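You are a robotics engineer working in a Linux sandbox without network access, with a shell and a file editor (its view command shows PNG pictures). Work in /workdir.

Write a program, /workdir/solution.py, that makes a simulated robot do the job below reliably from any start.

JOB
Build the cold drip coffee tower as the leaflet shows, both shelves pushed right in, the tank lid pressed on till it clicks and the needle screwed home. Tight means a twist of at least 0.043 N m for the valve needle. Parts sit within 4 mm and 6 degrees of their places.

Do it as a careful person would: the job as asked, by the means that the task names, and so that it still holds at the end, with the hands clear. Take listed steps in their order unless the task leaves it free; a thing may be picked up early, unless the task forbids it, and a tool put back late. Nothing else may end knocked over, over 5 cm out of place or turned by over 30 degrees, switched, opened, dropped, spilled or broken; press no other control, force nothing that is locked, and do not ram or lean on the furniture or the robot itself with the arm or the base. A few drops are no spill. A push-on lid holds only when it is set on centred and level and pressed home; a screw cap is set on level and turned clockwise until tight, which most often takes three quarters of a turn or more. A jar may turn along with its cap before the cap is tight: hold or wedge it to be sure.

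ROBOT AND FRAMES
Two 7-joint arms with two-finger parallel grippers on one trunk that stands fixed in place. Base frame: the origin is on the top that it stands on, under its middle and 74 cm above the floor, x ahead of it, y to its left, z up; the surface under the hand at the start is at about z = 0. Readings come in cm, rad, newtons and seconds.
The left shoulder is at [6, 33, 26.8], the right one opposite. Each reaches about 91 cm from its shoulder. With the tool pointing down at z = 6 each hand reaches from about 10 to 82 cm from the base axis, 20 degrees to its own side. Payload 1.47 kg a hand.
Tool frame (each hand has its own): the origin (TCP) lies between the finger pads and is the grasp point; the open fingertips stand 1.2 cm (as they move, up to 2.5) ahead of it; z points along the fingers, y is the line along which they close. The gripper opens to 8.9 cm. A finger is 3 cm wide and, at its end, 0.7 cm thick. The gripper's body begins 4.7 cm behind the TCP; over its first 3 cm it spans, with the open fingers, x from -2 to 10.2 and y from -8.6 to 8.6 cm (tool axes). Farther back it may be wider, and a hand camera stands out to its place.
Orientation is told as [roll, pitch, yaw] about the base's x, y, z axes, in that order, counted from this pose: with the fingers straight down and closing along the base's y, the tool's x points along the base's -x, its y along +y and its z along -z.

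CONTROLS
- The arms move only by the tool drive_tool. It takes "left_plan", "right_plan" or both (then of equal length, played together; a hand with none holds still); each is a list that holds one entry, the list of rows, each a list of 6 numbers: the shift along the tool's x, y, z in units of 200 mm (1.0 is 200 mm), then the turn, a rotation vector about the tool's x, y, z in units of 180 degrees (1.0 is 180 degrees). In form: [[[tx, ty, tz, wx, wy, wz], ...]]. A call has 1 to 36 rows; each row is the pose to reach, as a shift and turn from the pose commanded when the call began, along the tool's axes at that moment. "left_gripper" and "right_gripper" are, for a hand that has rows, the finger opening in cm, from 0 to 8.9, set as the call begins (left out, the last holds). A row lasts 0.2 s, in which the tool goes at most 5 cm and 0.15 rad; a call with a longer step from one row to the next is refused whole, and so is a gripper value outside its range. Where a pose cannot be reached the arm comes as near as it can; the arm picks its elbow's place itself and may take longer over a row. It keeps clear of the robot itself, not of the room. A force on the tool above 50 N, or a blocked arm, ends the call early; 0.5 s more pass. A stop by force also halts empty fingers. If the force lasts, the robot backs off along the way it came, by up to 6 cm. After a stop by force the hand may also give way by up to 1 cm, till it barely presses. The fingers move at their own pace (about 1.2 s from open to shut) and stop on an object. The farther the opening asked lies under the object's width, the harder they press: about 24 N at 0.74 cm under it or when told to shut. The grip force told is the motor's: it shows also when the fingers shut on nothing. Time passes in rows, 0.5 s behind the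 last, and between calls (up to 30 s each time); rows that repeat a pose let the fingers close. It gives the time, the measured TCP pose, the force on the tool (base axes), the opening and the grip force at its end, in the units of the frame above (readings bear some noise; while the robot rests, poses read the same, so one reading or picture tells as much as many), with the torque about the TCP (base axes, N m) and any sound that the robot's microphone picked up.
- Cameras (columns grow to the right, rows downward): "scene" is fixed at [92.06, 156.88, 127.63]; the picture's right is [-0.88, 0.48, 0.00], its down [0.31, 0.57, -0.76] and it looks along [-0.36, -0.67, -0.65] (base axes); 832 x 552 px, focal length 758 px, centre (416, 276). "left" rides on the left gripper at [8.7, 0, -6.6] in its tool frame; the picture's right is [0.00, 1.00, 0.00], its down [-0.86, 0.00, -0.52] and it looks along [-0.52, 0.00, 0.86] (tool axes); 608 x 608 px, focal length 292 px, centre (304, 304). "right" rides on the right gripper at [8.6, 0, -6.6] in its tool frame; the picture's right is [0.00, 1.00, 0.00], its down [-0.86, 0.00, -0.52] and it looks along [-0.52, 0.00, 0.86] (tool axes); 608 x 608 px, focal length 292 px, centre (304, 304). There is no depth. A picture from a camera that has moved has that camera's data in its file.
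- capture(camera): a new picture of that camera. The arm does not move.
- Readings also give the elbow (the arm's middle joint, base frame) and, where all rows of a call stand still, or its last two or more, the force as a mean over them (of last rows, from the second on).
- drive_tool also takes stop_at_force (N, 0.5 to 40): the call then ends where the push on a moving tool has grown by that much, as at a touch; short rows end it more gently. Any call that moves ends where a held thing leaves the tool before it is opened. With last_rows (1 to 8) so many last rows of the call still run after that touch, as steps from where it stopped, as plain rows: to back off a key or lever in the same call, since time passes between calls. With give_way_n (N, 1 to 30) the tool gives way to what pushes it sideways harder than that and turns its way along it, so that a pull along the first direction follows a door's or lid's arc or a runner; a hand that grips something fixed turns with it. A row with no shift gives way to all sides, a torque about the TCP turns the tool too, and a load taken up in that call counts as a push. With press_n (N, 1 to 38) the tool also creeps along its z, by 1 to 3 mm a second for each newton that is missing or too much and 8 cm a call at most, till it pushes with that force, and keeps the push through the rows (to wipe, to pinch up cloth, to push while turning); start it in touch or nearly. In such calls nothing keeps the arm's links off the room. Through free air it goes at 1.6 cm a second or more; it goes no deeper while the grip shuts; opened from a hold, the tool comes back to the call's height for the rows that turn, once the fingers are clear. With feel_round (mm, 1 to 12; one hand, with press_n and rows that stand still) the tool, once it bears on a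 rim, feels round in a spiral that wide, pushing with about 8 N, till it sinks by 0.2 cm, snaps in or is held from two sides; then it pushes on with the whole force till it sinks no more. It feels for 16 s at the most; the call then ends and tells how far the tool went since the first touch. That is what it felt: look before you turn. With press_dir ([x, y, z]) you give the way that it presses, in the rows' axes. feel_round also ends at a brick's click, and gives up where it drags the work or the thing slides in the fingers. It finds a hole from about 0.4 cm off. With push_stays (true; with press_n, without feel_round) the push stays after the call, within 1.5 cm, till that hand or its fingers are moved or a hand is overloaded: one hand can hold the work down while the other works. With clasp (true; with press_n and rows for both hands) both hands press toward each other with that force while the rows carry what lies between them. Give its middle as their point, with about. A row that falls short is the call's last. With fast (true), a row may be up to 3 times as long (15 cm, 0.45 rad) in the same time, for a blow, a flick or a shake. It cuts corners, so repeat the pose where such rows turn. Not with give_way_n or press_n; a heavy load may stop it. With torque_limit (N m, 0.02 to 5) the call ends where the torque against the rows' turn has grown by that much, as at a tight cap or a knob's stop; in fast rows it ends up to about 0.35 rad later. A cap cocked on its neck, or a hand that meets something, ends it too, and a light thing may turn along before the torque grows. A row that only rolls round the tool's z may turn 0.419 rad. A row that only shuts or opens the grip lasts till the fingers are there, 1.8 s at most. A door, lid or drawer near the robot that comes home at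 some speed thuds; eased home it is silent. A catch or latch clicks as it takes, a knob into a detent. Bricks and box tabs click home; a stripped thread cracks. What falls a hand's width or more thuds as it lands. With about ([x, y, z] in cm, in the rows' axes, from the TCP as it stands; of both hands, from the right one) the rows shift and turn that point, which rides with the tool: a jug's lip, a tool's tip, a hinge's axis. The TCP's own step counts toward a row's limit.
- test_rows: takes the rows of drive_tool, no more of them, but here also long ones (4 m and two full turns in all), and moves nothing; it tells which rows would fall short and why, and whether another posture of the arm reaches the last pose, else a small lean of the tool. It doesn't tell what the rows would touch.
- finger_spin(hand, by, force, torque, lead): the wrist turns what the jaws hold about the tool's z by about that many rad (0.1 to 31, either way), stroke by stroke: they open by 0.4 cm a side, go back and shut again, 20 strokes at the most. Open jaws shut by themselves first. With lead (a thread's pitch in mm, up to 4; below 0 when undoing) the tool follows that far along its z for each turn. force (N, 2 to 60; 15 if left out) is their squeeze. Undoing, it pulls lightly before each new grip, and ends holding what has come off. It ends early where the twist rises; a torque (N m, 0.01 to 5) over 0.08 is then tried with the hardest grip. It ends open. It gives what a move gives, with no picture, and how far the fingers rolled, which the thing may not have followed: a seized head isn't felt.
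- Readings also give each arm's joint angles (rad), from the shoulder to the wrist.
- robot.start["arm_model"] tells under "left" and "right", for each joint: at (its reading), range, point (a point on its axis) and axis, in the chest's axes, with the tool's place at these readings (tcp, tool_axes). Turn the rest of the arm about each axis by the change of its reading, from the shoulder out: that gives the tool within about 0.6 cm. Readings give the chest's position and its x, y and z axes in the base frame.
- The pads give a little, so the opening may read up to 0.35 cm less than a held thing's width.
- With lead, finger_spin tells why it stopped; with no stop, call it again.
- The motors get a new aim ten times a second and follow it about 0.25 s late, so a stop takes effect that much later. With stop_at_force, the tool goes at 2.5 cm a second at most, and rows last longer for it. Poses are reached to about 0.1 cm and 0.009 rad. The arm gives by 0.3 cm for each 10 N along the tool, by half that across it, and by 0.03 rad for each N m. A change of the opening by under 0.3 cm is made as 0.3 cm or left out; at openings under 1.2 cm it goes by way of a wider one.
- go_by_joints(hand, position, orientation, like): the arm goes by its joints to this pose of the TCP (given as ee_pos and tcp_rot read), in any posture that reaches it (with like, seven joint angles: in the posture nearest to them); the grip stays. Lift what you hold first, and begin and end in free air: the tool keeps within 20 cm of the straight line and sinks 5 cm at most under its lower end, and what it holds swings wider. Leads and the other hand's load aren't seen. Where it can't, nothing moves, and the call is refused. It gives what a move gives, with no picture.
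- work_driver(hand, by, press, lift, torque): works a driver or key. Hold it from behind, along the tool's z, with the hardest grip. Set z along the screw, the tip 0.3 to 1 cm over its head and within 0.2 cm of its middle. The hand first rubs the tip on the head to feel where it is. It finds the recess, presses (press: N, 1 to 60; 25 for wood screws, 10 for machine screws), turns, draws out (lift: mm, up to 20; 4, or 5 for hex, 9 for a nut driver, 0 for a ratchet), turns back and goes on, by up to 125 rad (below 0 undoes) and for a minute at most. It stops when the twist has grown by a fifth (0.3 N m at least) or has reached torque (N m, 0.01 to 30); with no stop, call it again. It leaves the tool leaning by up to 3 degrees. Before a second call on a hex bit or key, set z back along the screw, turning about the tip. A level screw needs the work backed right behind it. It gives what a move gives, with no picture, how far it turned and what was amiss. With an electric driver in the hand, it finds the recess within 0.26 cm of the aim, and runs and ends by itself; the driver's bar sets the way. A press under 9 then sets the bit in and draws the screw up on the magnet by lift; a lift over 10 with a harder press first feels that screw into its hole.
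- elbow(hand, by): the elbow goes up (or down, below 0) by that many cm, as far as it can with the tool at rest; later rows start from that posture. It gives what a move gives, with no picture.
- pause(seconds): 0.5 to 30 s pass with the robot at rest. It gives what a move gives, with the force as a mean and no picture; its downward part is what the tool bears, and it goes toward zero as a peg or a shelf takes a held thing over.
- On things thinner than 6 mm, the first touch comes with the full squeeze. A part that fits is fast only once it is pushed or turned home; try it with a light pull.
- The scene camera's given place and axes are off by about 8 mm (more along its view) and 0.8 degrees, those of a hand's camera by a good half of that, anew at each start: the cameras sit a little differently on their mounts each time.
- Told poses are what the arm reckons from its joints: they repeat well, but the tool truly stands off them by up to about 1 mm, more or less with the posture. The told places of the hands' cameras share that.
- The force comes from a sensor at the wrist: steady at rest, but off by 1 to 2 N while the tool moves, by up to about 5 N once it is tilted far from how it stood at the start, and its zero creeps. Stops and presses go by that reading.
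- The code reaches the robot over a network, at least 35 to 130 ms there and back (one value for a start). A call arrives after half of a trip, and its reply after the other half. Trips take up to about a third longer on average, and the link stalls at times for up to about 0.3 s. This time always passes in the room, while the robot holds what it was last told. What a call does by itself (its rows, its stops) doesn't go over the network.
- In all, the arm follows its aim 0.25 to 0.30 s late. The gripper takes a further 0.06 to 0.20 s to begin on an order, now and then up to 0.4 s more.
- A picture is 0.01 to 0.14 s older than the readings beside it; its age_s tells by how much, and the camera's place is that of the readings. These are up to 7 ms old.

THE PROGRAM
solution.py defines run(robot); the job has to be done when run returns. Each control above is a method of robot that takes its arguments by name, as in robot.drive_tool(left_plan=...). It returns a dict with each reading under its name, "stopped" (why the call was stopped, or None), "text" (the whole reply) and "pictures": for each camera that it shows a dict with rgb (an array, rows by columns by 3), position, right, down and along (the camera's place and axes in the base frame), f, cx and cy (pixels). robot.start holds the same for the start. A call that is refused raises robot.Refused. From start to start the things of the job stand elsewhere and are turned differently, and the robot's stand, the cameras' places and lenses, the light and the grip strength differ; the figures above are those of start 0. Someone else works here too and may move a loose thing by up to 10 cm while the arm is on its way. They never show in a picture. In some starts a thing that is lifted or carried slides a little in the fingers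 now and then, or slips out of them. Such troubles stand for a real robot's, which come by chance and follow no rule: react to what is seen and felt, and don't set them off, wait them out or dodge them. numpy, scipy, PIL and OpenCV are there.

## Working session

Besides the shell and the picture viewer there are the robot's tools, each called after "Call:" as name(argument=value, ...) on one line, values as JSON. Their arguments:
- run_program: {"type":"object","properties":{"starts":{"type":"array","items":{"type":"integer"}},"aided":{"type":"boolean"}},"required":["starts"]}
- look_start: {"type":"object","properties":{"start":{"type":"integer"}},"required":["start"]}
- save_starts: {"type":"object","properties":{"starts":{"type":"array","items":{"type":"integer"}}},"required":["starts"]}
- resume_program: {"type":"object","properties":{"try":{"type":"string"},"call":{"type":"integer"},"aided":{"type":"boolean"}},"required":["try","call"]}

Start 0 reads:
time: 0.0
left_ee_pos: [33.4, 48.97, 39.79]
left_tcp_rot: [0.0, 0.002, 0.0]
left_ft_force: [0.0, 0.0, 0.0]
left_torque: [0.0, 0.0, 0.0]
left_opening: 8.88
left_gripper_force: 0.0
left_joint angles: [-0.873, -0.527, 0.234, 2.025, 0.117, 1.634, 2.478]
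left_elbow: [0.32, 24.31, 54.7]
right_ee_pos: [38.97, 4.08, 32.17]
right_tcp_rot: [0.0, 0.0, -0.002]
right_ft_force: [0.0, 0.0, 0.0]
right_torque: [0.0, 0.0, 0.0]
right_opening: 8.88
right_gripper_force: 0.1
right_joint angles: [0.773, 0.058, 0.073, 1.703, -0.005, 1.381, -2.293]
right_elbow: [10.7, -27.9, 55.7]
chest position: [-0.01, -0.01, 26.81]
chest axes: [[1.0, -0.0002, 0.0], [0.0002, 1.0, 0.0], [0.0, 0.0, 1.0]]
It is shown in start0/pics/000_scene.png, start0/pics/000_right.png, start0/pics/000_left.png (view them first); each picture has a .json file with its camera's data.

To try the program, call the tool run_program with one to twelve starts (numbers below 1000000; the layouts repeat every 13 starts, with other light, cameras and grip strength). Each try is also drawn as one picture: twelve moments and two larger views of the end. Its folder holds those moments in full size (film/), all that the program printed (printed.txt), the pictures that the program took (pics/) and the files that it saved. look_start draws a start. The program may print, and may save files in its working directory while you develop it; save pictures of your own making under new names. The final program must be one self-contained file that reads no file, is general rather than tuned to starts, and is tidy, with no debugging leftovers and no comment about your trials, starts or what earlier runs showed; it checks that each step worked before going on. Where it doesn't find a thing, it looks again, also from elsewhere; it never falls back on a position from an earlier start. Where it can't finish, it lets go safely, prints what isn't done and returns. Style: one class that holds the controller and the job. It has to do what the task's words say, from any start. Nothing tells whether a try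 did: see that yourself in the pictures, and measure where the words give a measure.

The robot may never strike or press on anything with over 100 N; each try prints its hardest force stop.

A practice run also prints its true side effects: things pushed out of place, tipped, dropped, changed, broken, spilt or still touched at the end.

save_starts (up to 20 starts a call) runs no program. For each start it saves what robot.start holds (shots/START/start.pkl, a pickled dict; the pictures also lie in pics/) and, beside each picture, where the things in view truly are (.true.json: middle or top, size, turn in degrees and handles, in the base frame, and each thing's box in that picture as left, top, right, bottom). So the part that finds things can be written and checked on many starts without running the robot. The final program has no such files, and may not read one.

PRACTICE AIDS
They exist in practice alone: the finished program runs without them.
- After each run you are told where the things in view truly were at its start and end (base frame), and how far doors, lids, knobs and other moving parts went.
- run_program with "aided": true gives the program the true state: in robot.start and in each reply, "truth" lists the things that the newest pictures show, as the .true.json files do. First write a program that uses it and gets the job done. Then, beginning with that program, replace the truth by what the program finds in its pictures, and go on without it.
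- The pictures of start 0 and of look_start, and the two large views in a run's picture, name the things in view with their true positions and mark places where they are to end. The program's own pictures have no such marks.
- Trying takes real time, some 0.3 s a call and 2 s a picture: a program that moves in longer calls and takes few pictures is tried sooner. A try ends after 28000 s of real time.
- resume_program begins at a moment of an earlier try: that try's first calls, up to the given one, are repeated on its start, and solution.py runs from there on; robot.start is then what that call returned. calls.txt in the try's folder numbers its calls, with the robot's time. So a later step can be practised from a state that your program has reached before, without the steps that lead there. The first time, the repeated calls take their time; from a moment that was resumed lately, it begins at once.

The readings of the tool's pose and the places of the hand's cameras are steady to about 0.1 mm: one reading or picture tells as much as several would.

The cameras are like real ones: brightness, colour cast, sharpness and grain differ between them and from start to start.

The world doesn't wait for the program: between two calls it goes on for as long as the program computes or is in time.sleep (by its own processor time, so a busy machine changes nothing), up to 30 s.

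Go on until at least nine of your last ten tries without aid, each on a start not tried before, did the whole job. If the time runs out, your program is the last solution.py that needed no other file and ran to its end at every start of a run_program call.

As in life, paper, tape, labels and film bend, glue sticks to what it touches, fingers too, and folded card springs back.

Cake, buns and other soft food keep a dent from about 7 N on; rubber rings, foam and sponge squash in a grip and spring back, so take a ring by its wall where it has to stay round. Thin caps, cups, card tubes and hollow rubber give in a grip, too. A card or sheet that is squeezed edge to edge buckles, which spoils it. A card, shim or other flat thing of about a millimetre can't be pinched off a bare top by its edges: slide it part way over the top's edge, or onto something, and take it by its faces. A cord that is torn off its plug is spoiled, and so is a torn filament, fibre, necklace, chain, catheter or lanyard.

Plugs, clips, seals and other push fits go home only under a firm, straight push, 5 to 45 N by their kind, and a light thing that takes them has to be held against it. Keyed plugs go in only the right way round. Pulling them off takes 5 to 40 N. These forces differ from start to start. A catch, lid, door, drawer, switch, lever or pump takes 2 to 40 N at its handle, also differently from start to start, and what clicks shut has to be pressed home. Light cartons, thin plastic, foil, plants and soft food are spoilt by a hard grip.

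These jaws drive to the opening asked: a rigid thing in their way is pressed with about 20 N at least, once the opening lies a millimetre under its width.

```bash
cd /workdir; ls -laR . | head -50; cat start0/pics/*.json; nproc; free -g; python3 -V
```

```text
.:
total 16
drwxr-xr-x  4 agent agent 4096 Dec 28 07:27 .
drwxr-xr-x 22 root  root  4096 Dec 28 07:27 ..
drwxr-xr-x  2 agent agent 4096 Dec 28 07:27 pics
drwxr-xr-x  3 agent agent 4096 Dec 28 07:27 start0

./pics:
total 8
drwxr-xr-x 2 agent agent 4096 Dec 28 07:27 .
drwxr-xr-x 4 agent agent 4096 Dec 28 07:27 ..

./start0:
total 12
drwxr-xr-x 3 agent agent 4096 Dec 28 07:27 .
drwxr-xr-x 4 agent agent 4096 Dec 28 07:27 ..
drwxr-xr-x 2 agent agent 4096 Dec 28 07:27 pics

./start0/pics:
total 1676
drwxr-xr-x 2 agent agent   4096 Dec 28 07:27 .
drwxr-xr-x 3 agent agent   4096 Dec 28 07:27 ..
-rw-r--r-- 1 agent agent    193 Jan  1  1970 000_left.json
-rw-r--r-- 1 agent agent 502089 Jan  1  1970 000_left.png
-rw-r--r-- 1 agent agent    193 Jan  1  1970 000_right.json
-rw-r--r-- 1 agent agent 494730 Jan  1  1970 000_right.png
-rw-r--r-- 1 agent agent    195 Jan  1  1970 000_scene.json
-rw-r--r-- 1 agent agent 694669 Jan  1  1970 000_scene.png
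{"position": [24.83, 49.15, 46.32], "right": [0.0009, 1.0, 0.0001], "down": [0.8563, -0.0008, 0.5165], "along": [0.5165, -0.0004, -0.8563], "f": 292.2, "cx": 304.0, "cy": 304.0, "age_s": 0.034}{"position": [30.33, 4.03, 38.73], "right": [0.0011, 1.0, -0.0005], "down": [0.8557, -0.0007, 0.5173], "along": [0.5173, -0.0011, -0.8557], "f": 292.2, "cx": 304.0, "cy": 304.0, "age_s": 0.026}{"position": [92.06, 156.88, 127.63], "right": [-0.8776, 0.4794, 0.0], "down": [0.3119, 0.571, -0.7594], "along": [-0.364, -0.6664, -0.6506], "f": 758.3, "cx": 416.0, "cy": 276.0, "age_s": 0.023}2
               total        used        free      shared  buff/cache   available
Mem:               3           0           3           0           0           3
Swap:              0           0           0
Python 3.13.15
```

View /workdir/start0/pics/000_scene.png

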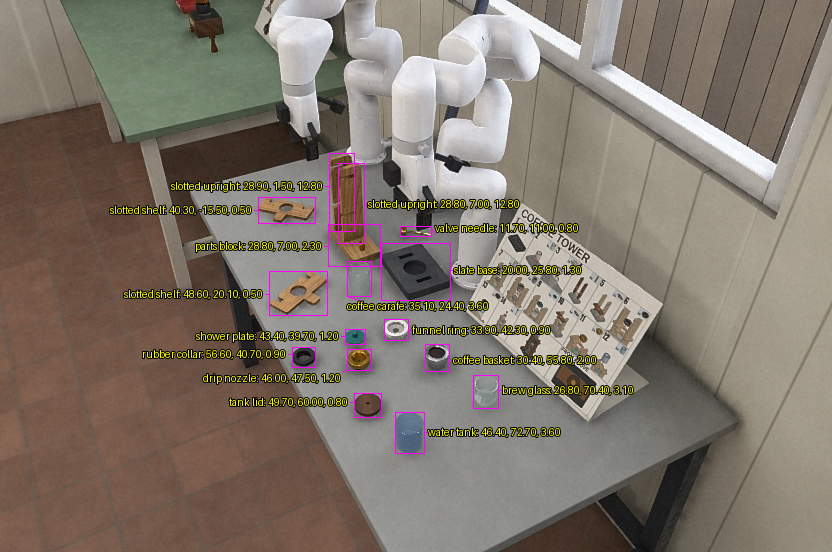

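View /workdir/start0/pics/000_right.png

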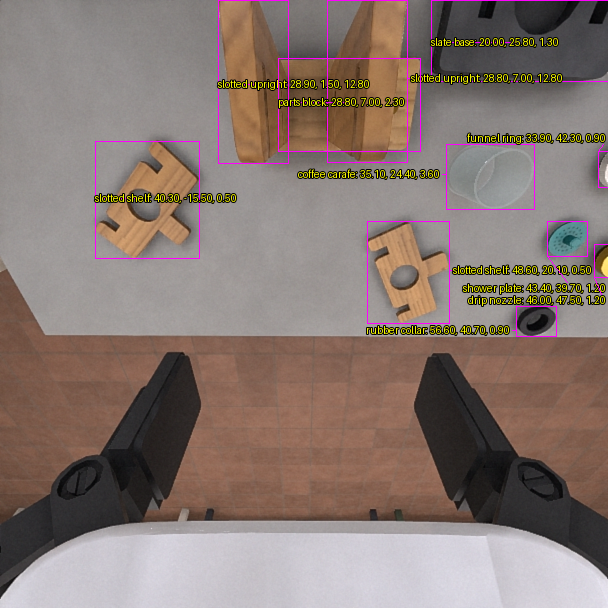

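View /workdir/start0/pics/000_left.png

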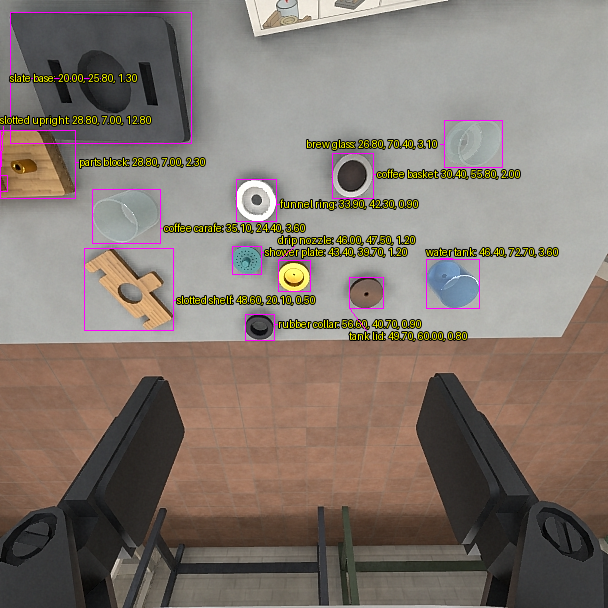

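Call:
save_starts(starts=[0,1,2,3,4,5,6,7,8,9,10,11,12])

```text
shots/0: start.pkl, pics/000_scene.true.json, pics/000_right.true.json, pics/000_left.true.json
shots/1: start.pkl, pics/000_scene.true.json, pics/000_right.true.json, pics/000_left.true.json
shots/2: start.pkl, pics/000_scene.true.json, pics/000_right.true.json, pics/000_left.true.json
shots/3: start.pkl, pics/000_scene.true.json, pics/000_right.true.json, pics/000_left.true.json
shots/4: start.pkl, pics/000_scene.true.json, pics/000_right.true.json, pics/000_left.true.json
shots/5: start.pkl, pics/000_scene.true.json, pics/000_right.true.json, pics/000_left.true.json
shots/6: start.pkl, pics/000_scene.true.json, pics/000_right.true.json, pics/000_left.true.json
shots/7: start.pkl, pics/000_scene.true.json, pics/000_right.true.json, pics/000_left.true.json
shots/8: start.pkl, pics/000_scene.true.json, pics/000_right.true.json, pics/000_left.true.json
shots/9: start.pkl, pics/000_scene.true.json, pics/000_right.true.json, pics/000_left.true.json
shots/10: start.pkl, pics/000_scene.true.json, pics/000_right.true.json, pics/000_left.true.json
shots/11: start.pkl, pics/000_scene.true.json, pics/000_right.true.json, pics/000_left.true.json
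shots/12: start.pkl, pics/000_scene.true.json, pics/000_right.true.json, pics/000_left.true.json
```

```bash
cd /workdir; ls shots/0 shots/0/pics; python3 -c "
import json,pickle
d=json.load(open('shots/0/pics/000_scene.true.json'))
print(json.dumps(d)[:6000])
s=pickle.load(open('shots/0/start.pkl','rb'))
for k,v in s.items():
    if k!='pictures': print(k,':',v)
for k,v in s['pictures'].items(): print(k,{a:(b if a!='rgb' else b.shape) for a,b in v.items()})
"; pip list 2>/dev/null
```

```text
shots/0:
pics
start.pkl

shots/0/pics:
000_left.json
000_left.png
000_left.true.json
000_right.json
000_right.png
000_right.true.json
000_scene.json
000_scene.png
000_scene.true.json
{"time_s": 0.0, "things": [{"name": "slate base", "centre": [20.0, 25.8, 1.3], "size": [17.0, 12.0, 2.6], "yaw": -92.0, "tilt": 0, "foot_top_z": [0.0, 2.6], "box": [381, 243, 450, 300]}, {"name": "slotted upright", "centre": [28.9, 1.5, 12.8], "size": [1.2, 6.0, 24.5], "yaw": 91.0, "tilt": 0, "foot_top_z": [0.6, 25.1], "box": [329, 153, 354, 231]}, {"name": "slotted shelf", "centre": [48.6, 20.1, 0.5], "size": [15.2, 9.2, 1.0], "yaw": -153.0, "tilt": 0, "foot_top_z": [0.0, 1.0], "box": [269, 271, 327, 315]}, {"name": "slotted upright", "centre": [28.8, 7.0, 12.8], "size": [1.2, 6.0, 24.5], "yaw": 91.0, "tilt": 0, "foot_top_z": [0.6, 25.1], "box": [338, 163, 364, 243]}, {"name": "slotted shelf", "centre": [40.3, -15.5, 0.5], "size": [15.2, 9.2, 1.0], "yaw": 134.0, "tilt": 0, "foot_top_z": [0.0, 1.0], "box": [258, 197, 315, 223]}, {"name": "coffee carafe", "centre": [35.1, 24.4, 3.6], "size": [5.8, 5.8, 7.2], "yaw": 93.0, "tilt": 0, "foot_top_z": [0.0, 7.2], "box": [347, 261, 371, 296]}, {"name": "funnel ring", "centre": [33.9, 42.3, 0.9], "size": [5.8, 5.7, 1.7], "yaw": -41.0, "tilt": 0, "foot_top_z":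 [0.0, 1.7], "box": [384, 319, 408, 340]}, {"name": "rubber collar", "centre": [56.6, 40.7, 0.9], "size": [5.2, 5.1, 1.8], "yaw": 6.0, "tilt": 0, "foot_top_z": [0.0, 1.8], "box": [292, 347, 315, 367]}, {"name": "brew glass", "centre": [26.8, 70.4, 3.1], "size": [5.0, 5.0, 6.1], "yaw": -81.0, "tilt": 0, "foot_top_z": [0.0, 6.1], "box": [473, 375, 498, 408]}, {"name": "coffee basket", "centre": [30.4, 55.8, 2.0], "size": [5.4, 5.3, 4.0], "yaw": 59.0, "tilt": 0, "foot_top_z": [0.0, 4.0], "box": [425, 344, 449, 371]}, {"name": "shower plate", "centre": [43.4, 39.7, 1.2], "size": [4.8, 4.8, 2.4], "yaw": -79.0, "tilt": 0, "foot_top_z": [0.0, 2.4], "box": [345, 329, 365, 344]}, {"name": "drip nozzle", "centre": [46.0, 47.5, 1.2], "size": [5.2, 5.1, 2.3], "yaw": 154.0, "tilt": 0, "foot_top_z": [0.0, 2.3], "box": [347, 349, 371, 370]}, {"name": "water tank", "centre": [46.4, 72.7, 3.6], "size": [5.8, 5.8, 7.1], "yaw": 1.0, "tilt": 0, "foot_top_z": [0.0, 7.1], "box": [395, 412, 424, 453]}, {"name": "tank lid", "centre": [49.7, 60.0, 0.8], "size": [5.8, 5.7, 1.6], "yaw": -100.0, "tilt": 0, "foot_top_z": [0.0, 1.6], "box": [354, 393, 381, 417]}, {"name": "valve needle", "centre": [11.7, 11.0, 0.8], "size": [2.4, 2.4, 8.5], "yaw": -144.0, "tilt": 82, "foot_top_z": [-1.3, 2.9], "box": [400, 226, 431, 236]}, {"name": "parts block", "centre": [28.8, 7.0, 2.3], "size": [17.0, 8.0, 4.5], "yaw": 91.0, "tilt": 0, "foot_top_z": [0.0, 4.5], "box": [328, 224, 380, 266]}]}
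stopped : None
text : time: 0.0
left_ee_pos: [33.4, 48.97, 39.79]
left_tcp_rot: [0.0, 0.002, 0.0]
left_ft_force: [0.0, 0.0, 0.0]
left_torque: [0.0, 0.0, 0.0]
left_opening: 8.88
left_gripper_force: 0.0
left_joint angles: [-0.873, -0.527, 0.234, 2.025, 0.117, 1.634, 2.478]
left_elbow: [0.32, 24.31, 54.7]
right_ee_pos: [38.97, 4.08, 32.17]
right_tcp_rot: [0.0, 0.0, -0.002]
right_ft_force: [0.0, 0.0, 0.0]
right_torque: [0.0, 0.0, 0.0]
right_opening: 8.88
right_gripper_force: 0.1
right_joint angles: [0.773, 0.058, 0.073, 1.703, -0.005, 1.381, -2.293]
right_elbow: [10.7, -27.9, 55.7]
chest position: [-0.01, -0.01, 26.81]
chest axes: [[1.0, -0.0002, 0.0], [0.0002, 1.0, 0.0], [0.0, 0.0, 1.0]]
time : 0.0
left_ee_pos : [33.4, 48.97, 39.79]
left_tcp_rot : [0.0, 0.002, 0.0]
left_ft_force : [0.0, 0.0, 0.0]
left_torque : [0.0, 0.0, 0.0]
left_opening : 8.88
left_gripper_force : 0.0
left_joint angles : [-0.873, -0.527, 0.234, 2.025, 0.117, 1.634, 2.478]
left_elbow : [0.32, 24.31, 54.7]
right_ee_pos : [38.97, 4.08, 32.17]
right_tcp_rot : [0.0, 0.0, -0.002]
right_ft_force : [0.0, 0.0, 0.0]
right_torque : [0.0, 0.0, 0.0]
right_opening : 8.88
right_gripper_force : 0.1
right_joint angles : [0.773, 0.058, 0.073, 1.703, -0.005, 1.381, -2.293]
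right_elbow : [10.7, -27.9, 55.7]
chest position : [-0.01, -0.01, 26.81]
chest axes : [[1.0, -0.0002, 0.0], [0.0002, 1.0, 0.0], [0.0, 0.0, 1.0]]
arm_model : {'left': {'at': [-0.87266, -0.52761, 0.2337, 2.02458, 0.11641, 1.63293, 2.47854], 'range': [[-3.05433, 3.05433], [-2.02458, 2.05949], [-3.05433, 3.05433], [-0.05236, 3.15905], [-3.05433, 3.05433], [-1.65806, 3.10669], [-3.05433, 3.05433]], 'point': [[6.0, 33.0, 0.0], [6.0, 33.0, 0.0], [-3.48, 21.7, 25.32], [0.28, 24.3, 27.89], [27.42, 44.32, 37.68], [27.42, 44.32, 37.68], [33.4, 49.0, 27.97]], 'axis': [[0.0, 0.0, -1.0], [-0.7661, 0.6427, 0.0], [0.3236, 0.3858, -0.864], [-0.6167, 0.7785, 0.1166], [-0.7868, -0.6141, -0.0615], [-0.6153, 0.7883, 0.0007], [0.0009, -0.0002, 1.0]], 'slides': [False, False, False, False, False, False, False], 'tcp': [33.39, 49.01, 12.99], 'tool_axes': [[-1.0, 0.0003, 0.0009], [0.0003, 1.0, 0.0002], [-0.0009, 0.0002, -1.0]]}, 'right': {'at': [0.7737, 0.05812, 0.0733, 1.70379, -0.00471, 1.37986, -2.29284], 'range': [[-3.05433, 3.05433], [-2.02458, 2.05949], [-3.05433, 3.05433], [-0.05236, 3.15905], [-3.05433, 3.05433], [-1.65806, 3.10669], [-3.05433, 3.05433]], 'point': [[6.0, -33.0, 0.0], [6.0, -33.0, 0.0], [7.22, -31.81, 29.25], [10.69, -27.88, 28.95], [33.94, -1.59, 30.06], [33.94, -1.59, 30.06], [38.97, 4.11, 20.36]], 'axis': [[0.0, 0.0, 1.0], [-0.6988, 0.7154, 0.0], [0.0416, 0.0406, 0.9983], [-0.7492, 0.6623, 0.0043], [0.6497, 0.7361, -0.1898], [-0.7498, 0.6617, -0.0003], [0.0002, -0.0003, -1.0]], 'slides': [False, False, False, False, False, False, False], 'tcp': [38.97, 4.1, 5.38], 'tool_axes': [[-1.0, 0.0009, -0.0002], [0.0009, 1.0, -0.0003], [0.0002, -0.0003, -1.0]]}}
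scene {'position': array([ 92.06, 156.88, 127.63]), 'right': array([-0.8776,  0.4794,  0.    ]), 'down': array([ 0.3119,  0.571 , -0.7594]), 'along': array([-0.364 , -0.6664, -0.6506]), 'f': 758.3, 'cx': 416.0, 'cy': 276.0, 'age_s': 0.023, 'rgb': (552, 832, 3)}
right {'position': array([30.33,  4.03, 38.73]), 'right': array([ 1.1e-03,  1.0e+00, -5.0e-04]), 'down': array([ 8.557e-01, -7.000e-04,  5.173e-01]), 'along': array([ 0.5173, -0.0011, -0.8557]), 'f': 292.2, 'cx': 304.0, 'cy': 304.0, 'age_s': 0.026, 'rgb': (608, 608, 3)}
left {'position': array([24.83, 49.15, 46.32]), 'right': array([9.e-04, 1.e+00, 1.e-04]), 'down': array([ 8.563e-01, -8.000e-04,  5.165e-01]), 'along': array([ 5.165e-01, -4.000e-04, -8.563e-01]), 'f': 292.2, 'cx': 304.0, 'cy': 304.0, 'age_s': 0.034, 'rgb': (608, 608, 3)}
```

```bash
cd /workdir; python3 -c "
import json,pickle,glob
from PIL import Image
for i in range(13):
    T={}
    print('start',i)
    s=pickle.load(open(f'shots/{i}/start.pkl','rb'))
    print(' L',s['left_ee_pos'],'R',s['right_ee_pos'],s['chest position'],s['pictures']['scene']['position'],s['pictures']['scene']['f'],s['pictures']['left']['f'], s['arm_model']['left']['point'][0])
    for c in ['scene','left','right']:
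        d=json.load(open(f'shots/{i}/pics/000_{c}.true.json'))
        for t in d['things']:
            T.setdefault((t['name'],tuple(t['centre'])),[t,''])[1]+=c[0]
    for k,(t,c) in T.items(): print('   ',t['name'],t['centre'],t['size'],t['yaw'],t['tilt'],c)
ims=[Image.open(f'shots/{i}/pics/000_scene.png') for i in range(1,13)]
for j in range(3):
    W=Image.new('RGB',(832*2,552*2))
    for k in range(4): W.paste(ims[j*4+k],((k%2)*832,(k//2)*552))
    W.save(f'/tmp/m{j}.png')
" | head -75; python3 -c "
import numpy,scipy,cv2,PIL;print(numpy.__version__,scipy.__version__,cv2.__version__,PIL.__version__)"; python3 -c "import matplotlib" ; python3 -c "import numba"; python3 -c "import torch"; which gcc g++ cc
```

```text
start 0
 L [33.4, 48.97, 39.79] R [38.97, 4.08, 32.17] [-0.01, -0.01, 26.81] [ 92.06 156.88 127.63] 758.3 292.2 [6.0, 33.0, 0.0]
    slate base [20.0, 25.8, 1.3] [17.0, 12.0, 2.6] -92.0 0 slr
    slotted upright [28.9, 1.5, 12.8] [1.2, 6.0, 24.5] 91.0 0 slr
    slotted shelf [48.6, 20.1, 0.5] [15.2, 9.2, 1.0] -153.0 0 slr
    slotted upright [28.8, 7.0, 12.8] [1.2, 6.0, 24.5] 91.0 0 slr
    slotted shelf [40.3, -15.5, 0.5] [15.2, 9.2, 1.0] 134.0 0 slr
    coffee carafe [35.1, 24.4, 3.6] [5.8, 5.8, 7.2] 93.0 0 slr
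    funnel ring [33.9, 42.3, 0.9] [5.8, 5.7, 1.7] -41.0 0 slr
    rubber collar [56.6, 40.7, 0.9] [5.2, 5.1, 1.8] 6.0 0 slr
    brew glass [26.8, 70.4, 3.1] [5.0, 5.0, 6.1] -81.0 0 slr
    coffee basket [30.4, 55.8, 2.0] [5.4, 5.3, 4.0] 59.0 0 slr
    shower plate [43.4, 39.7, 1.2] [4.8, 4.8, 2.4] -79.0 0 slr
    drip nozzle [46.0, 47.5, 1.2] [5.2, 5.1, 2.3] 154.0 0 slr
    water tank [46.4, 72.7, 3.6] [5.8, 5.8, 7.1] 1.0 0 slr
    tank lid [49.7, 60.0, 0.8] [5.8, 5.7, 1.6] -100.0 0 slr
    valve needle [11.7, 11.0, 0.8] [2.4, 2.4, 8.5] -144.0 82 slr
    parts block [28.8, 7.0, 2.3] [17.0, 8.0, 4.5] 91.0 0 slr
start 1
 L [39.08, 42.36, 39.15] R [38.4, 7.64, 35.21] [-0.0, -0.01, 26.79] [ 71.02  46.14 120.66] 681.6 292.2 [6.0, 33.0, 0.0]
    slate base [24.9, 31.5, 1.3] [17.0, 12.0, 2.6] 25.0 0 slr
    slotted upright [21.5, -4.2, 12.8] [1.2, 6.0, 24.5] 94.0 0 slr
    slotted shelf [37.5, 10.2, 0.5] [15.2, 9.2, 1.0] 79.0 0 slr
    slotted upright [21.1, 1.3, 12.8] [1.2, 6.0, 24.5] 94.0 0 slr
    slotted shelf [39.8, -12.3, 0.5] [15.2, 9.2, 1.0] 145.0 0 slr
    coffee carafe [42.0, 47.2, 3.6] [5.8, 5.8, 7.2] -91.0 0 slr
    funnel ring [54.2, 8.1, 0.9] [5.8, 5.7, 1.7] -158.0 0 slr
    rubber collar [53.0, 56.1, 0.9] [5.2, 5.1, 1.8] 90.0 0 slr
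    brew glass [25.2, 47.5, 3.1] [5.0, 5.0, 6.1] 45.0 0 slr
    coffee basket [50.2, 23.9, 2.0] [5.4, 5.3, 4.0] -178.0 0 slr
    shower plate [50.5, 65.0, 1.2] [4.8, 4.8, 2.4] -103.0 0 slr
    drip nozzle [47.2, 39.8, 1.2] [5.2, 5.1, 2.3] -88.0 0 slr
    water tank [27.9, 69.9, 3.6] [5.8, 5.8, 7.1] 172.0 0 slr
    tank lid [39.4, 64.2, 0.8] [5.8, 5.7, 1.6] -151.0 0 slr
    valve needle [23.9, 17.3, 0.8] [2.4, 2.4, 8.5] 4.0 82 slr
    parts block [21.1, 1.3, 2.3] [17.0, 8.0, 4.5] 94.0 0 slr
start 2
 L [31.79, 42.86, 36.68] R [38.87, 4.76, 31.79] [-0.0, 0.01, 26.8] [92.6  99.79 69.24] 605.6 292.2 [6.0, 33.0, 0.0]
    slate base [30.6, 20.1, 1.3] [17.0, 12.0, 2.6] 2.0 0 slr
    slotted upright [29.4, -2.9, 12.8] [1.2, 6.0, 24.5] 110.0 0 slr
    slotted shelf [49.6, 17.3, 0.5] [15.2, 9.2, 1.0] 8.0 0 slr
    slotted upright [27.6, 2.3, 12.8] [1.2, 6.0, 24.5] 110.0 0 slr
    slotted shelf [51.3, -6.6, 0.5] [15.2, 9.2, 1.0] 118.0 0 slr
    coffee carafe [39.0, 75.4, 3.6] [5.8, 5.8, 7.2] 79.0 0 slr
    funnel ring [39.4, 47.5, 0.9] [5.8, 5.7, 1.7] 169.0 0 slr
    rubber collar [51.3, 42.2, 0.9] [5.2, 5.1, 1.8] 56.0 0 slr
    brew glass [47.1, 30.2, 3.1] [5.0, 5.0, 6.1] 164.0 0 slr
    coffee basket [26.7, 33.0, 2.0] [5.4, 5.3, 4.0] -71.0 0 slr
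    shower plate [41.1, 39.5, 1.2] [4.8, 4.8, 2.4] -30.0 0 slr
    drip nozzle [55.6, 30.1, 1.2] [5.2, 5.1, 2.3] -18.0 0 slr
    water tank [30.2, 58.6, 3.6] [5.8, 5.8, 7.1] 75.0 0 slr
    tank lid [52.7, 65.9, 0.8] [5.8, 5.7, 1.6] -63.0 0 slr
    valve needle [36.5, 30.6, 0.8] [2.4, 2.4, 8.5] 2.0 82 slr
    parts block [27.6, 2.3, 2.3] [17.0, 8.0, 4.5] 110.0 0 slr
start 3
 L [31.26, 48.15, 39.47] R [39.17, 0.39, 38.69] [-0.01, 0.01, 26.79] [107.62 125.17  92.58] 758.3 292.2 [6.0, 33.0, 0.0]
    slate base [24.1, 24.6, 1.3] [17.0, 12.0, 2.6] 40.0 0 slr
    slotted upright [19.3, -3.9, 12.8] [1.2, 6.0, 24.5] 69.0 0 slr
    slotted shelf [48.3, 13.9, 0.5] [15.2, 9.2, 1.0] 8.0 0 slr
    slotted upright [21.3, 1.2, 12.8] [1.2, 6.0, 24.5] 69.0 0 slr
    slotted shelf [35.2, -16.5, 0.5] [15.2, 9.2, 1.0] 163.0 0 slr
    coffee carafe [30.4, 43.7, 3.6] [5.8, 5.8, 7.2] -33.0 0 slr
    funnel ring [46.8, 40.3, 0.9] [5.8, 5.7, 1.7] 170.0 0 slr
    rubber collar [40.2, 56.0, 0.9] [5.2, 5.1, 1.8] -9.0 0 slr
    brew glass [53.5, 51.8, 3.1] [5.0, 5.0, 6.1] -137.0 0 slr
    coffee basket [25.1, 54.3, 2.0] [5.4, 5.3, 4.0] -32.0 0 slr
    shower plate [42.5, 23.9, 1.2] [4.8, 4.8, 2.4] 1.0 0 slr
    drip nozzle [40.3, 64.4, 1.2] [5.2, 5.1, 2.3] -174.0 0 slr
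    water tank [27.5, 65.5, 3.6] [5.8, 5.8, 7.1] -89.0 0 slr
    tank lid [54.9, 64.6, 0.8] [5.8, 5.7, 1.6] -177.0 0 slr
    valve needle [20.4, 41.7, 0.8] [2.4, 2.4, 8.5] 144.0 82 slr
    parts block [21.3, 1.2, 2.3] [17.0, 8.0, 4.5] 69.0 0 slr
start 4
 L [43.09, 47.64, 37.21] R [38.82, 5.26, 35.41] [-0.01, -0.01, 26.81] [ 35.05 -12.61 117.98] 475.8 292.2 [6.0, 33.0, 0.0]
    slate base [36.2, 22.2, 1.3] [17.0, 12.0, 2.6] -105.0 0 slr
2.3.5 1.16.1 4.12.0 12.3.0Exception ignored on flushing sys.stdout:
BrokenPipeError: [Errno 32] Broken pipe
Traceback (most recent call last):
  File "<string>", line 1, in <module>
    import matplotlib
ModuleNotFoundError: No module named 'matplotlib'
Traceback (most recent call last):
  File "<string>", line 1, in <module>
    import numba
ModuleNotFoundError: No module named 'numba'
Traceback (most recent call last):
  File "<string>", line 1, in <module>
    import torch
ModuleNotFoundError: No module named 'torch'
which: no gcc in (/usr/local/sbin:/usr/local/bin:/usr/sbin:/usr/bin:/sbin:/bin)
which: no g++ in (/usr/local/sbin:/usr/local/bin:/usr/sbin:/usr/bin:/sbin:/bin)
which: no cc in (/usr/local/sbin:/usr/local/bin:/usr/sbin:/usr/bin:/sbin:/bin)
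```

```bash
cd /workdir; cat > /tmp/a.py <<'E'
import json,pickle,glob
from PIL import Image
for i in range(4,13):
    T={}
    s=pickle.load(open(f'shots/{i}/start.pkl','rb'))
    print('start',i,' L',s['left_ee_pos'],'R',s['right_ee_pos'],s['pictures']['scene']['position'],s['pictures']['scene']['f'],s['pictures']['left']['f'])
    for c in ['scene','left','right']:
        d=json.load(open(f'shots/{i}/pics/000_{c}.true.json'))
        for t in d['things']:
            T.setdefault((t['name'],tuple(t['centre'])),[t,''])[1]+=c[0]
    print('  '+'; '.join(f"{t['name'].split()[-1]} {t['centre'][0]},{t['centre'][1]}"+(f" y{t['yaw']:.0f}" if t['name'].split()[-1] in('base','shelf','needle','block') else '')+('' if c=='slr' else ' '+c) for k,(t,c) in T.items()))
ims=[Image.open(f'shots/{i}/pics/000_scene.png') for i in range(1,13)]
for j in range(3):
    W=Image.new('RGB',(832*2,552*2))
    for k in range(4): W.paste(ims[j*4+k],((k%2)*832,(k//2)*552))
    W.save(f'/tmp/m{j}.png')
E
python3 /tmp/a.py
```

```text
start 4  L [43.09, 47.64, 37.21] R [38.82, 5.26, 35.41] [ 35.05 -12.61 117.98] 475.8 292.2
  base 36.2,22.2 y-105; upright 20.9,-0.3; shelf 46.8,-0.9 y128; upright 25.7,2.4; shelf 11.7,-18.4 y-84; carafe 65.1,24.2; ring 60.4,30.9; collar 60.0,16.5; glass 48.7,37.1; basket 51.5,28.0; plate 55.1,6.1; nozzle 72.7,40.1; tank 57.4,42.7; lid 75.8,29.8; needle 32.8,-11.1 y-137; leaflet 38.9,64.6
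start 5  L [34.12, 51.19, 34.95] R [38.81, 5.2, 32.47] [ 84.3   23.83 108.87] 577.7 292.2
  base 37.0,19.4 y48; upright 8.2,7.1; shelf 42.5,0.4 y120; upright 13.5,8.5; shelf 25.7,-11.2 y-133; carafe 51.1,35.5; ring 48.4,12.4; collar 22.4,27.2; glass 60.2,14.7; basket 61.1,27.8; plate 71.8,24.5; nozzle 52.2,24.6; tank 55.7,49.6; lid 73.6,36.6; needle 16.6,-5.2 y116; leaflet 43.2,63.6
start 6  L [46.2, -2.78, 31.97] R [6.74, -73.02, 32.24] [-165.46 -224.48  108.76] 758.3 292.2
  base 22.2,-23.7 y-84; upright 28.3,10.7; shelf 4.4,-18.2 y-86; upright 31.0,5.9; carafe 4.1,-58.2; ring 38.8,-24.6; collar 18.8,-39.2; glass 33.8,-58.9; basket 37.0,-44.0; plate 0.0,-46.4; nozzle 16.5,-48.1; tank 21.5,-63.1; lid 18.7,-73.5; needle 16.1,4.0 y-83; block 31.0,5.9 y-61
start 7  L [35.09, 36.99, 39.79] R [38.88, 4.31, 31.55] [6.6630e+01 7.0000e-02 1.1601e+02] 543.9 292.2
  base 40.4,22.4 y47; upright 7.8,8.4; shelf 43.2,1.7 y-44; upright 11.5,12.5; shelf 20.4,-10.5 y111; carafe 41.6,40.8; ring 55.9,4.9; collar 54.3,29.7; glass 53.9,15.5; basket 63.1,12.9; plate 64.9,22.2; nozzle 49.3,52.3; tank 57.0,49.2; lid 58.1,39.0; needle 30.5,34.5 y-70; leaflet 28.6,59.7
start 8  L [38.4, 44.05, 34.35] R [46.29, 1.29, 33.18] [ 66.16   0.7  109.45] 676.1 292.2
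  base 38.4,19.3 y42; upright 8.7,7.5; shelf 44.6,-0.9 y-136; upright 14.1,8.4; shelf 28.1,-10.1 y118; carafe 75.9,27.0; ring 53.3,15.1; collar 45.6,47.3; glass 62.7,17.8; basket 63.3,38.8; plate 72.7,47.2; nozzle 63.3,54.8; tank 52.8,36.8; lid 82.3,39.4; needle 36.8,35.4 y-25; leaflet 33.9,58.3
start 9  L [36.17, 51.63, 36.62] R [46.29, 0.16, 29.04] [69.49 88.59 93.71] 501.9 292.2
  base 35.4,31.7 y86; upright 29.9,0.1; shelf 51.7,27.2 y-102; upright 31.9,5.2; shelf 47.6,-2.1 y94; carafe 28.1,63.1; ring 18.0,34.9; collar 40.9,51.3; glass 32.5,51.4; basket 16.7,23.9; plate 51.3,62.4; nozzle 50.2,50.8; tank 26.4,75.0; lid 52.7,74.3; block 31.9,5.2 y68; leaflet 4.8,66.0
start 10  L [34.12, 42.71, 38.45] R [45.49, 8.61, 30.08] [ 60.6   45.32 120.4 ] 630.5 292.2
  base 30.2,25.6 y163; upright 20.9,-2.8; shelf 54.2,7.5 y108; upright 22.7,2.4; shelf 39.8,-11.2 y-159; carafe 36.0,41.5; ring 40.8,6.1; collar 56.2,24.7; glass 25.3,56.2; basket 49.8,39.8; plate 27.0,66.9; nozzle 41.1,52.1; tank 36.3,64.3; lid 53.2,55.4; needle 44.1,24.5 y-35; block 22.7,2.4 y71
start 11  L [37.21, 49.08, 35.59] R [46.26, 1.5, 34.46] [ 61.61  23.05 113.2 ] 472.7 292.2
  base 42.7,25.9 y28; upright 21.1,6.5; shelf 46.0,5.6 y55; upright 24.5,10.9; shelf 32.1,-6.4 y-58; carafe 43.5,54.7; ring 55.9,17.2; collar 64.1,29.1; glass 34.0,40.6; basket 47.4,45.0; plate 55.4,36.5; nozzle 58.5,47.4; tank 69.7,57.6; lid 75.6,52.5; needle 28.0,35.4 y77; leaflet 24.4,65.1
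start 12  L [33.68, 39.62, 38.27] R [38.82, 4.85, 32.78] [ 78.45  12.75 112.06] 531.7 292.2
  base 38.3,18.9 y-142; upright 8.8,9.6; shelf 38.5,-4.4 y-40; upright 14.1,10.8; shelf 18.7,-11.0 y44; carafe 52.2,14.4; ring 50.2,3.4; collar 66.3,11.2; glass 51.0,30.7; basket 61.6,20.8; plate 54.7,43.7; nozzle 78.9,34.0; tank 62.4,47.8; lid 71.6,42.0; needle 25.0,2.1 y-66; leaflet 29.4,56.6
```

View /tmp/m0.png

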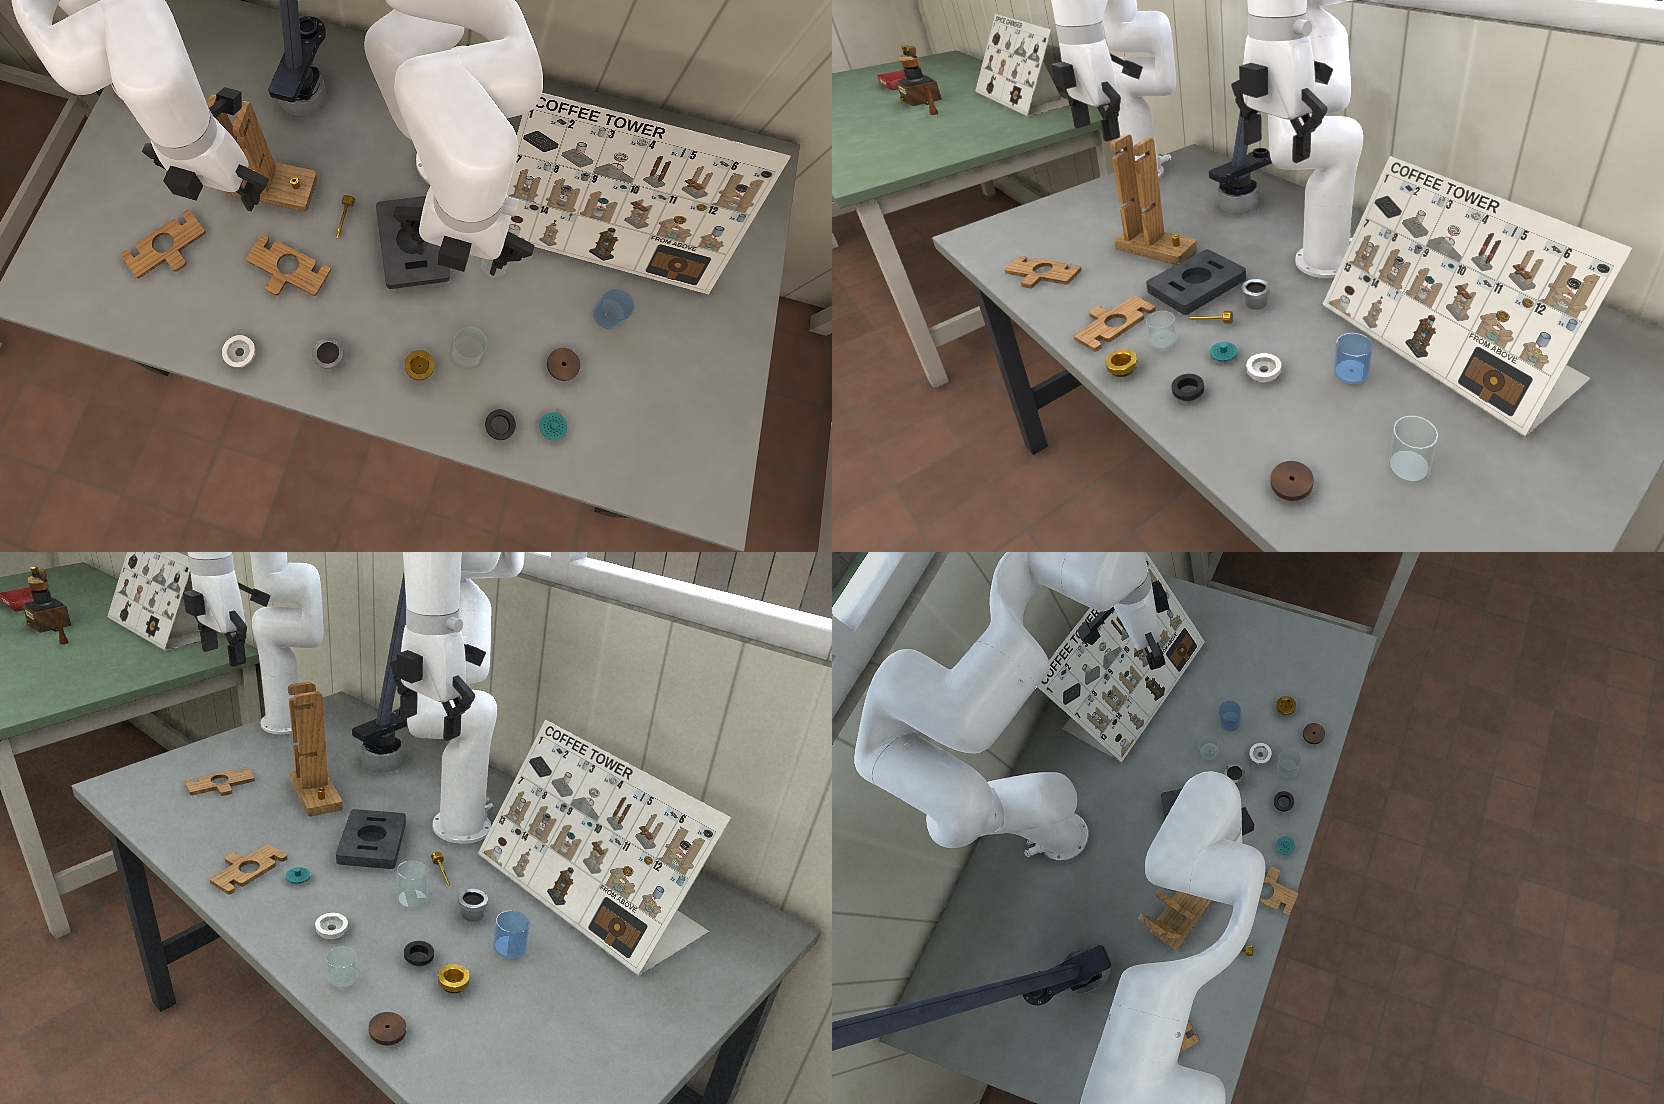

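View /tmp/m1.png

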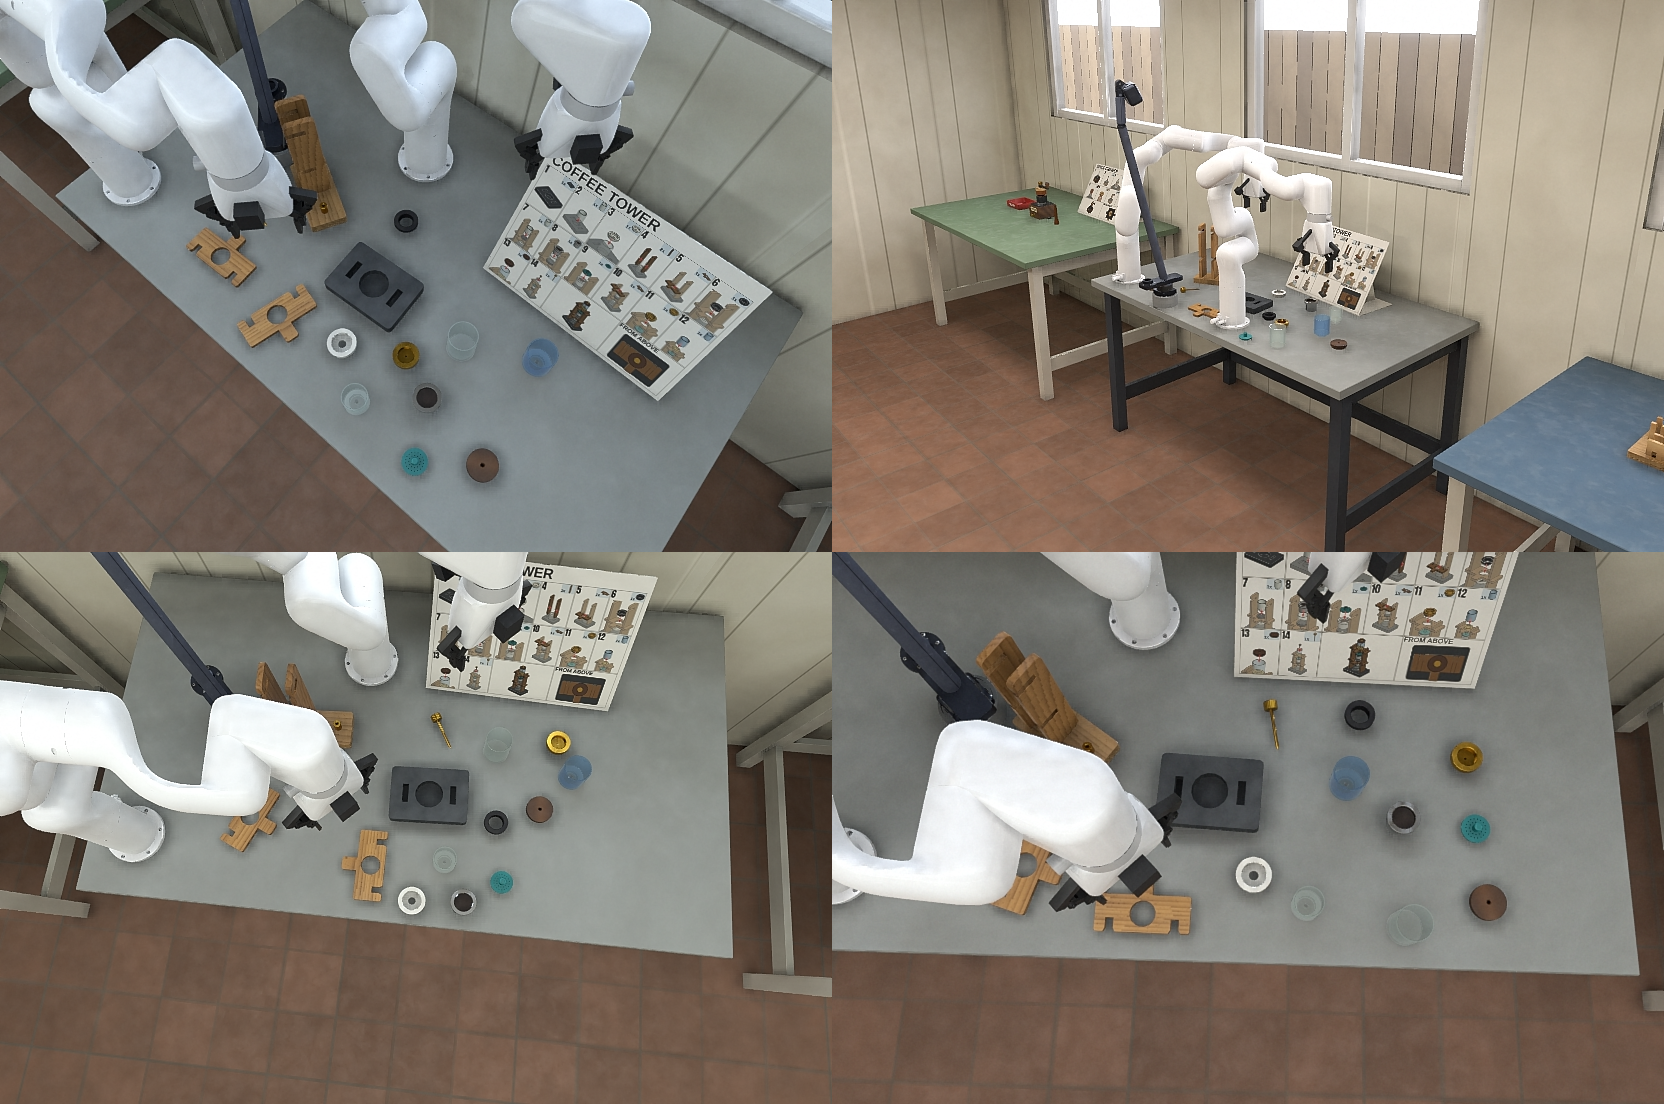

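View /tmp/m2.png

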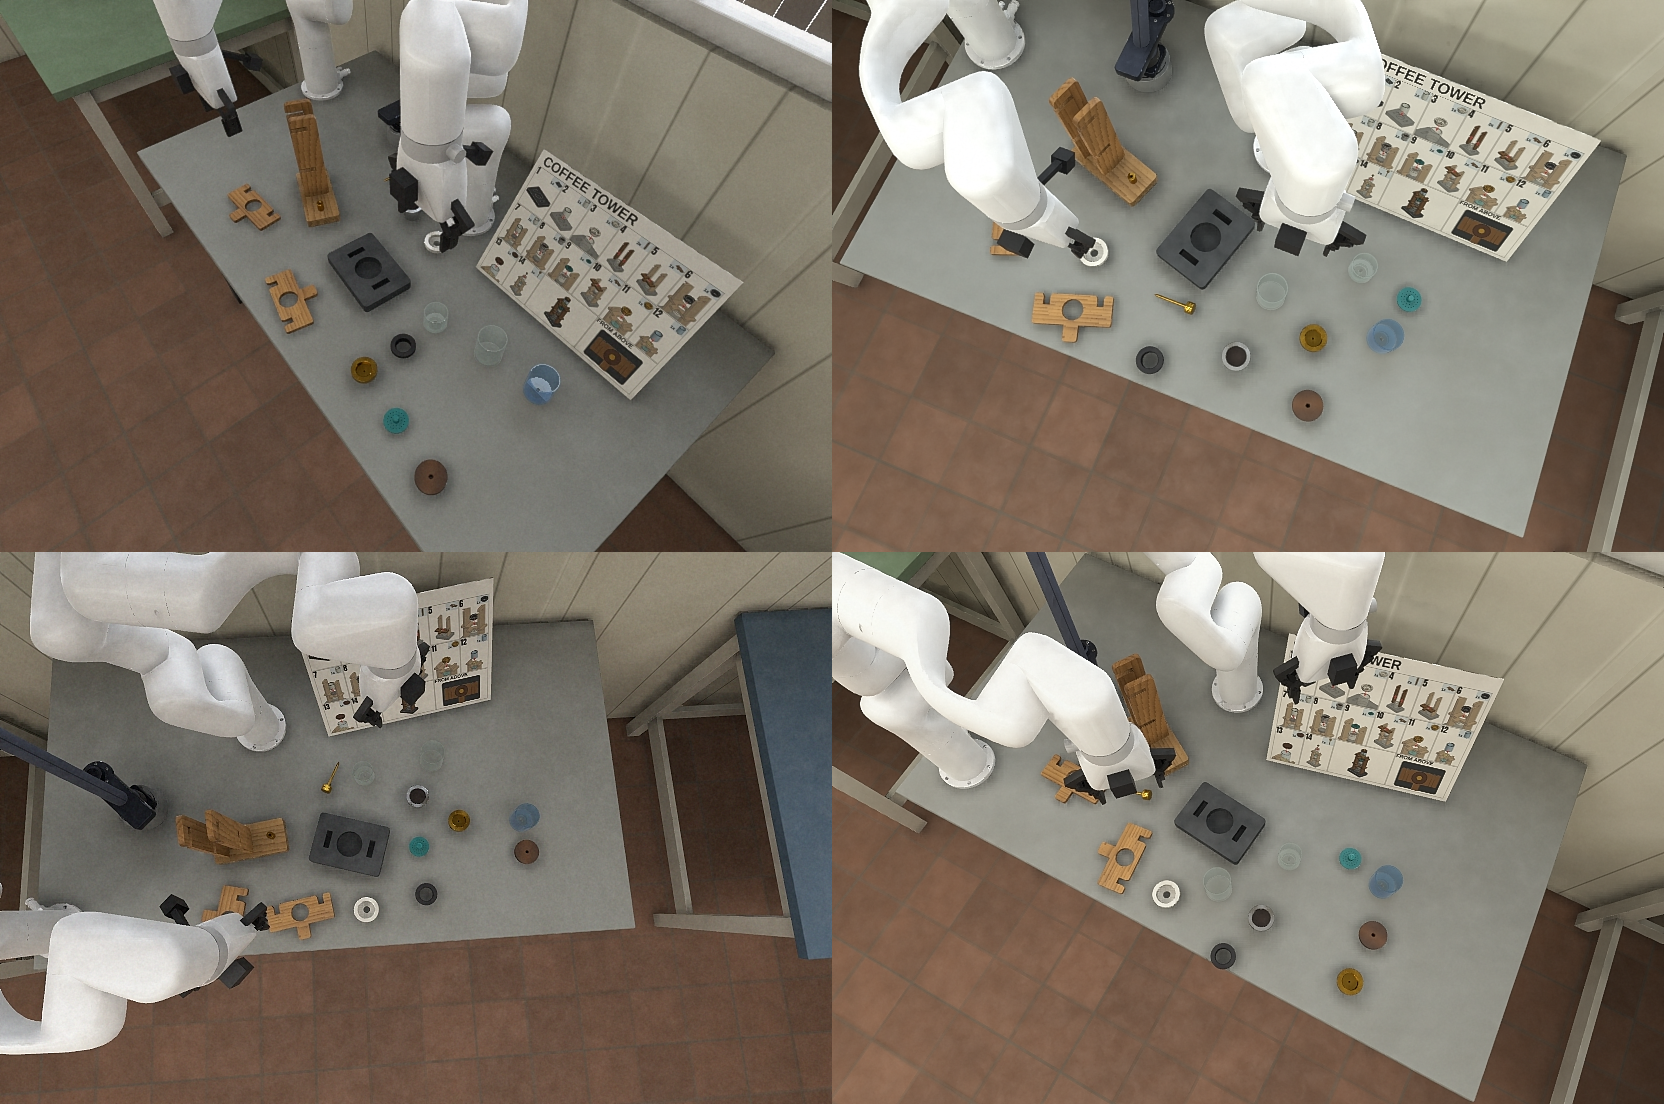

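Call:
look_start(start=6)

```text
time: 0.0
left_ee_pos: [46.2, -2.78, 31.97]
left_tcp_rot: [0.0, -0.002, 0.0]
left_ft_force: [0.0, 0.0, 0.0]
left_torque: [0.0, 0.0, 0.0]
left_opening: 8.87
left_gripper_force: 0.0
left_joint angles: [0.606, 0.208, 0.14, 1.524, -0.03, 1.41, -2.395]
left_elbow: [14.71, 26.08, 54.42]
right_ee_pos: [6.74, -73.02, 32.24]
right_tcp_rot: [0.0, 0.0, -0.002]
right_ft_force: [0.0, 0.0, 0.0]
right_torque: [0.0, 0.0, 0.0]
right_opening: 8.87
right_gripper_force: 0.0
right_joint angles: [-1.391, -0.271, -0.14, 2.047, -0.038, 1.363, 1.627]
right_elbow: [4.82, -30.41, 56.39]
chest position: [-0.01, -0.01, 26.8]
chest axes: [[1.0, 0.0, 0.0], [0.0, 1.0, 0.0], [0.0, 0.0, 1.0]]
pictures: runs/002_start6/pics/000_scene.png, runs/002_start6/pics/000_right.png, runs/002_start6/pics/000_left.png
```

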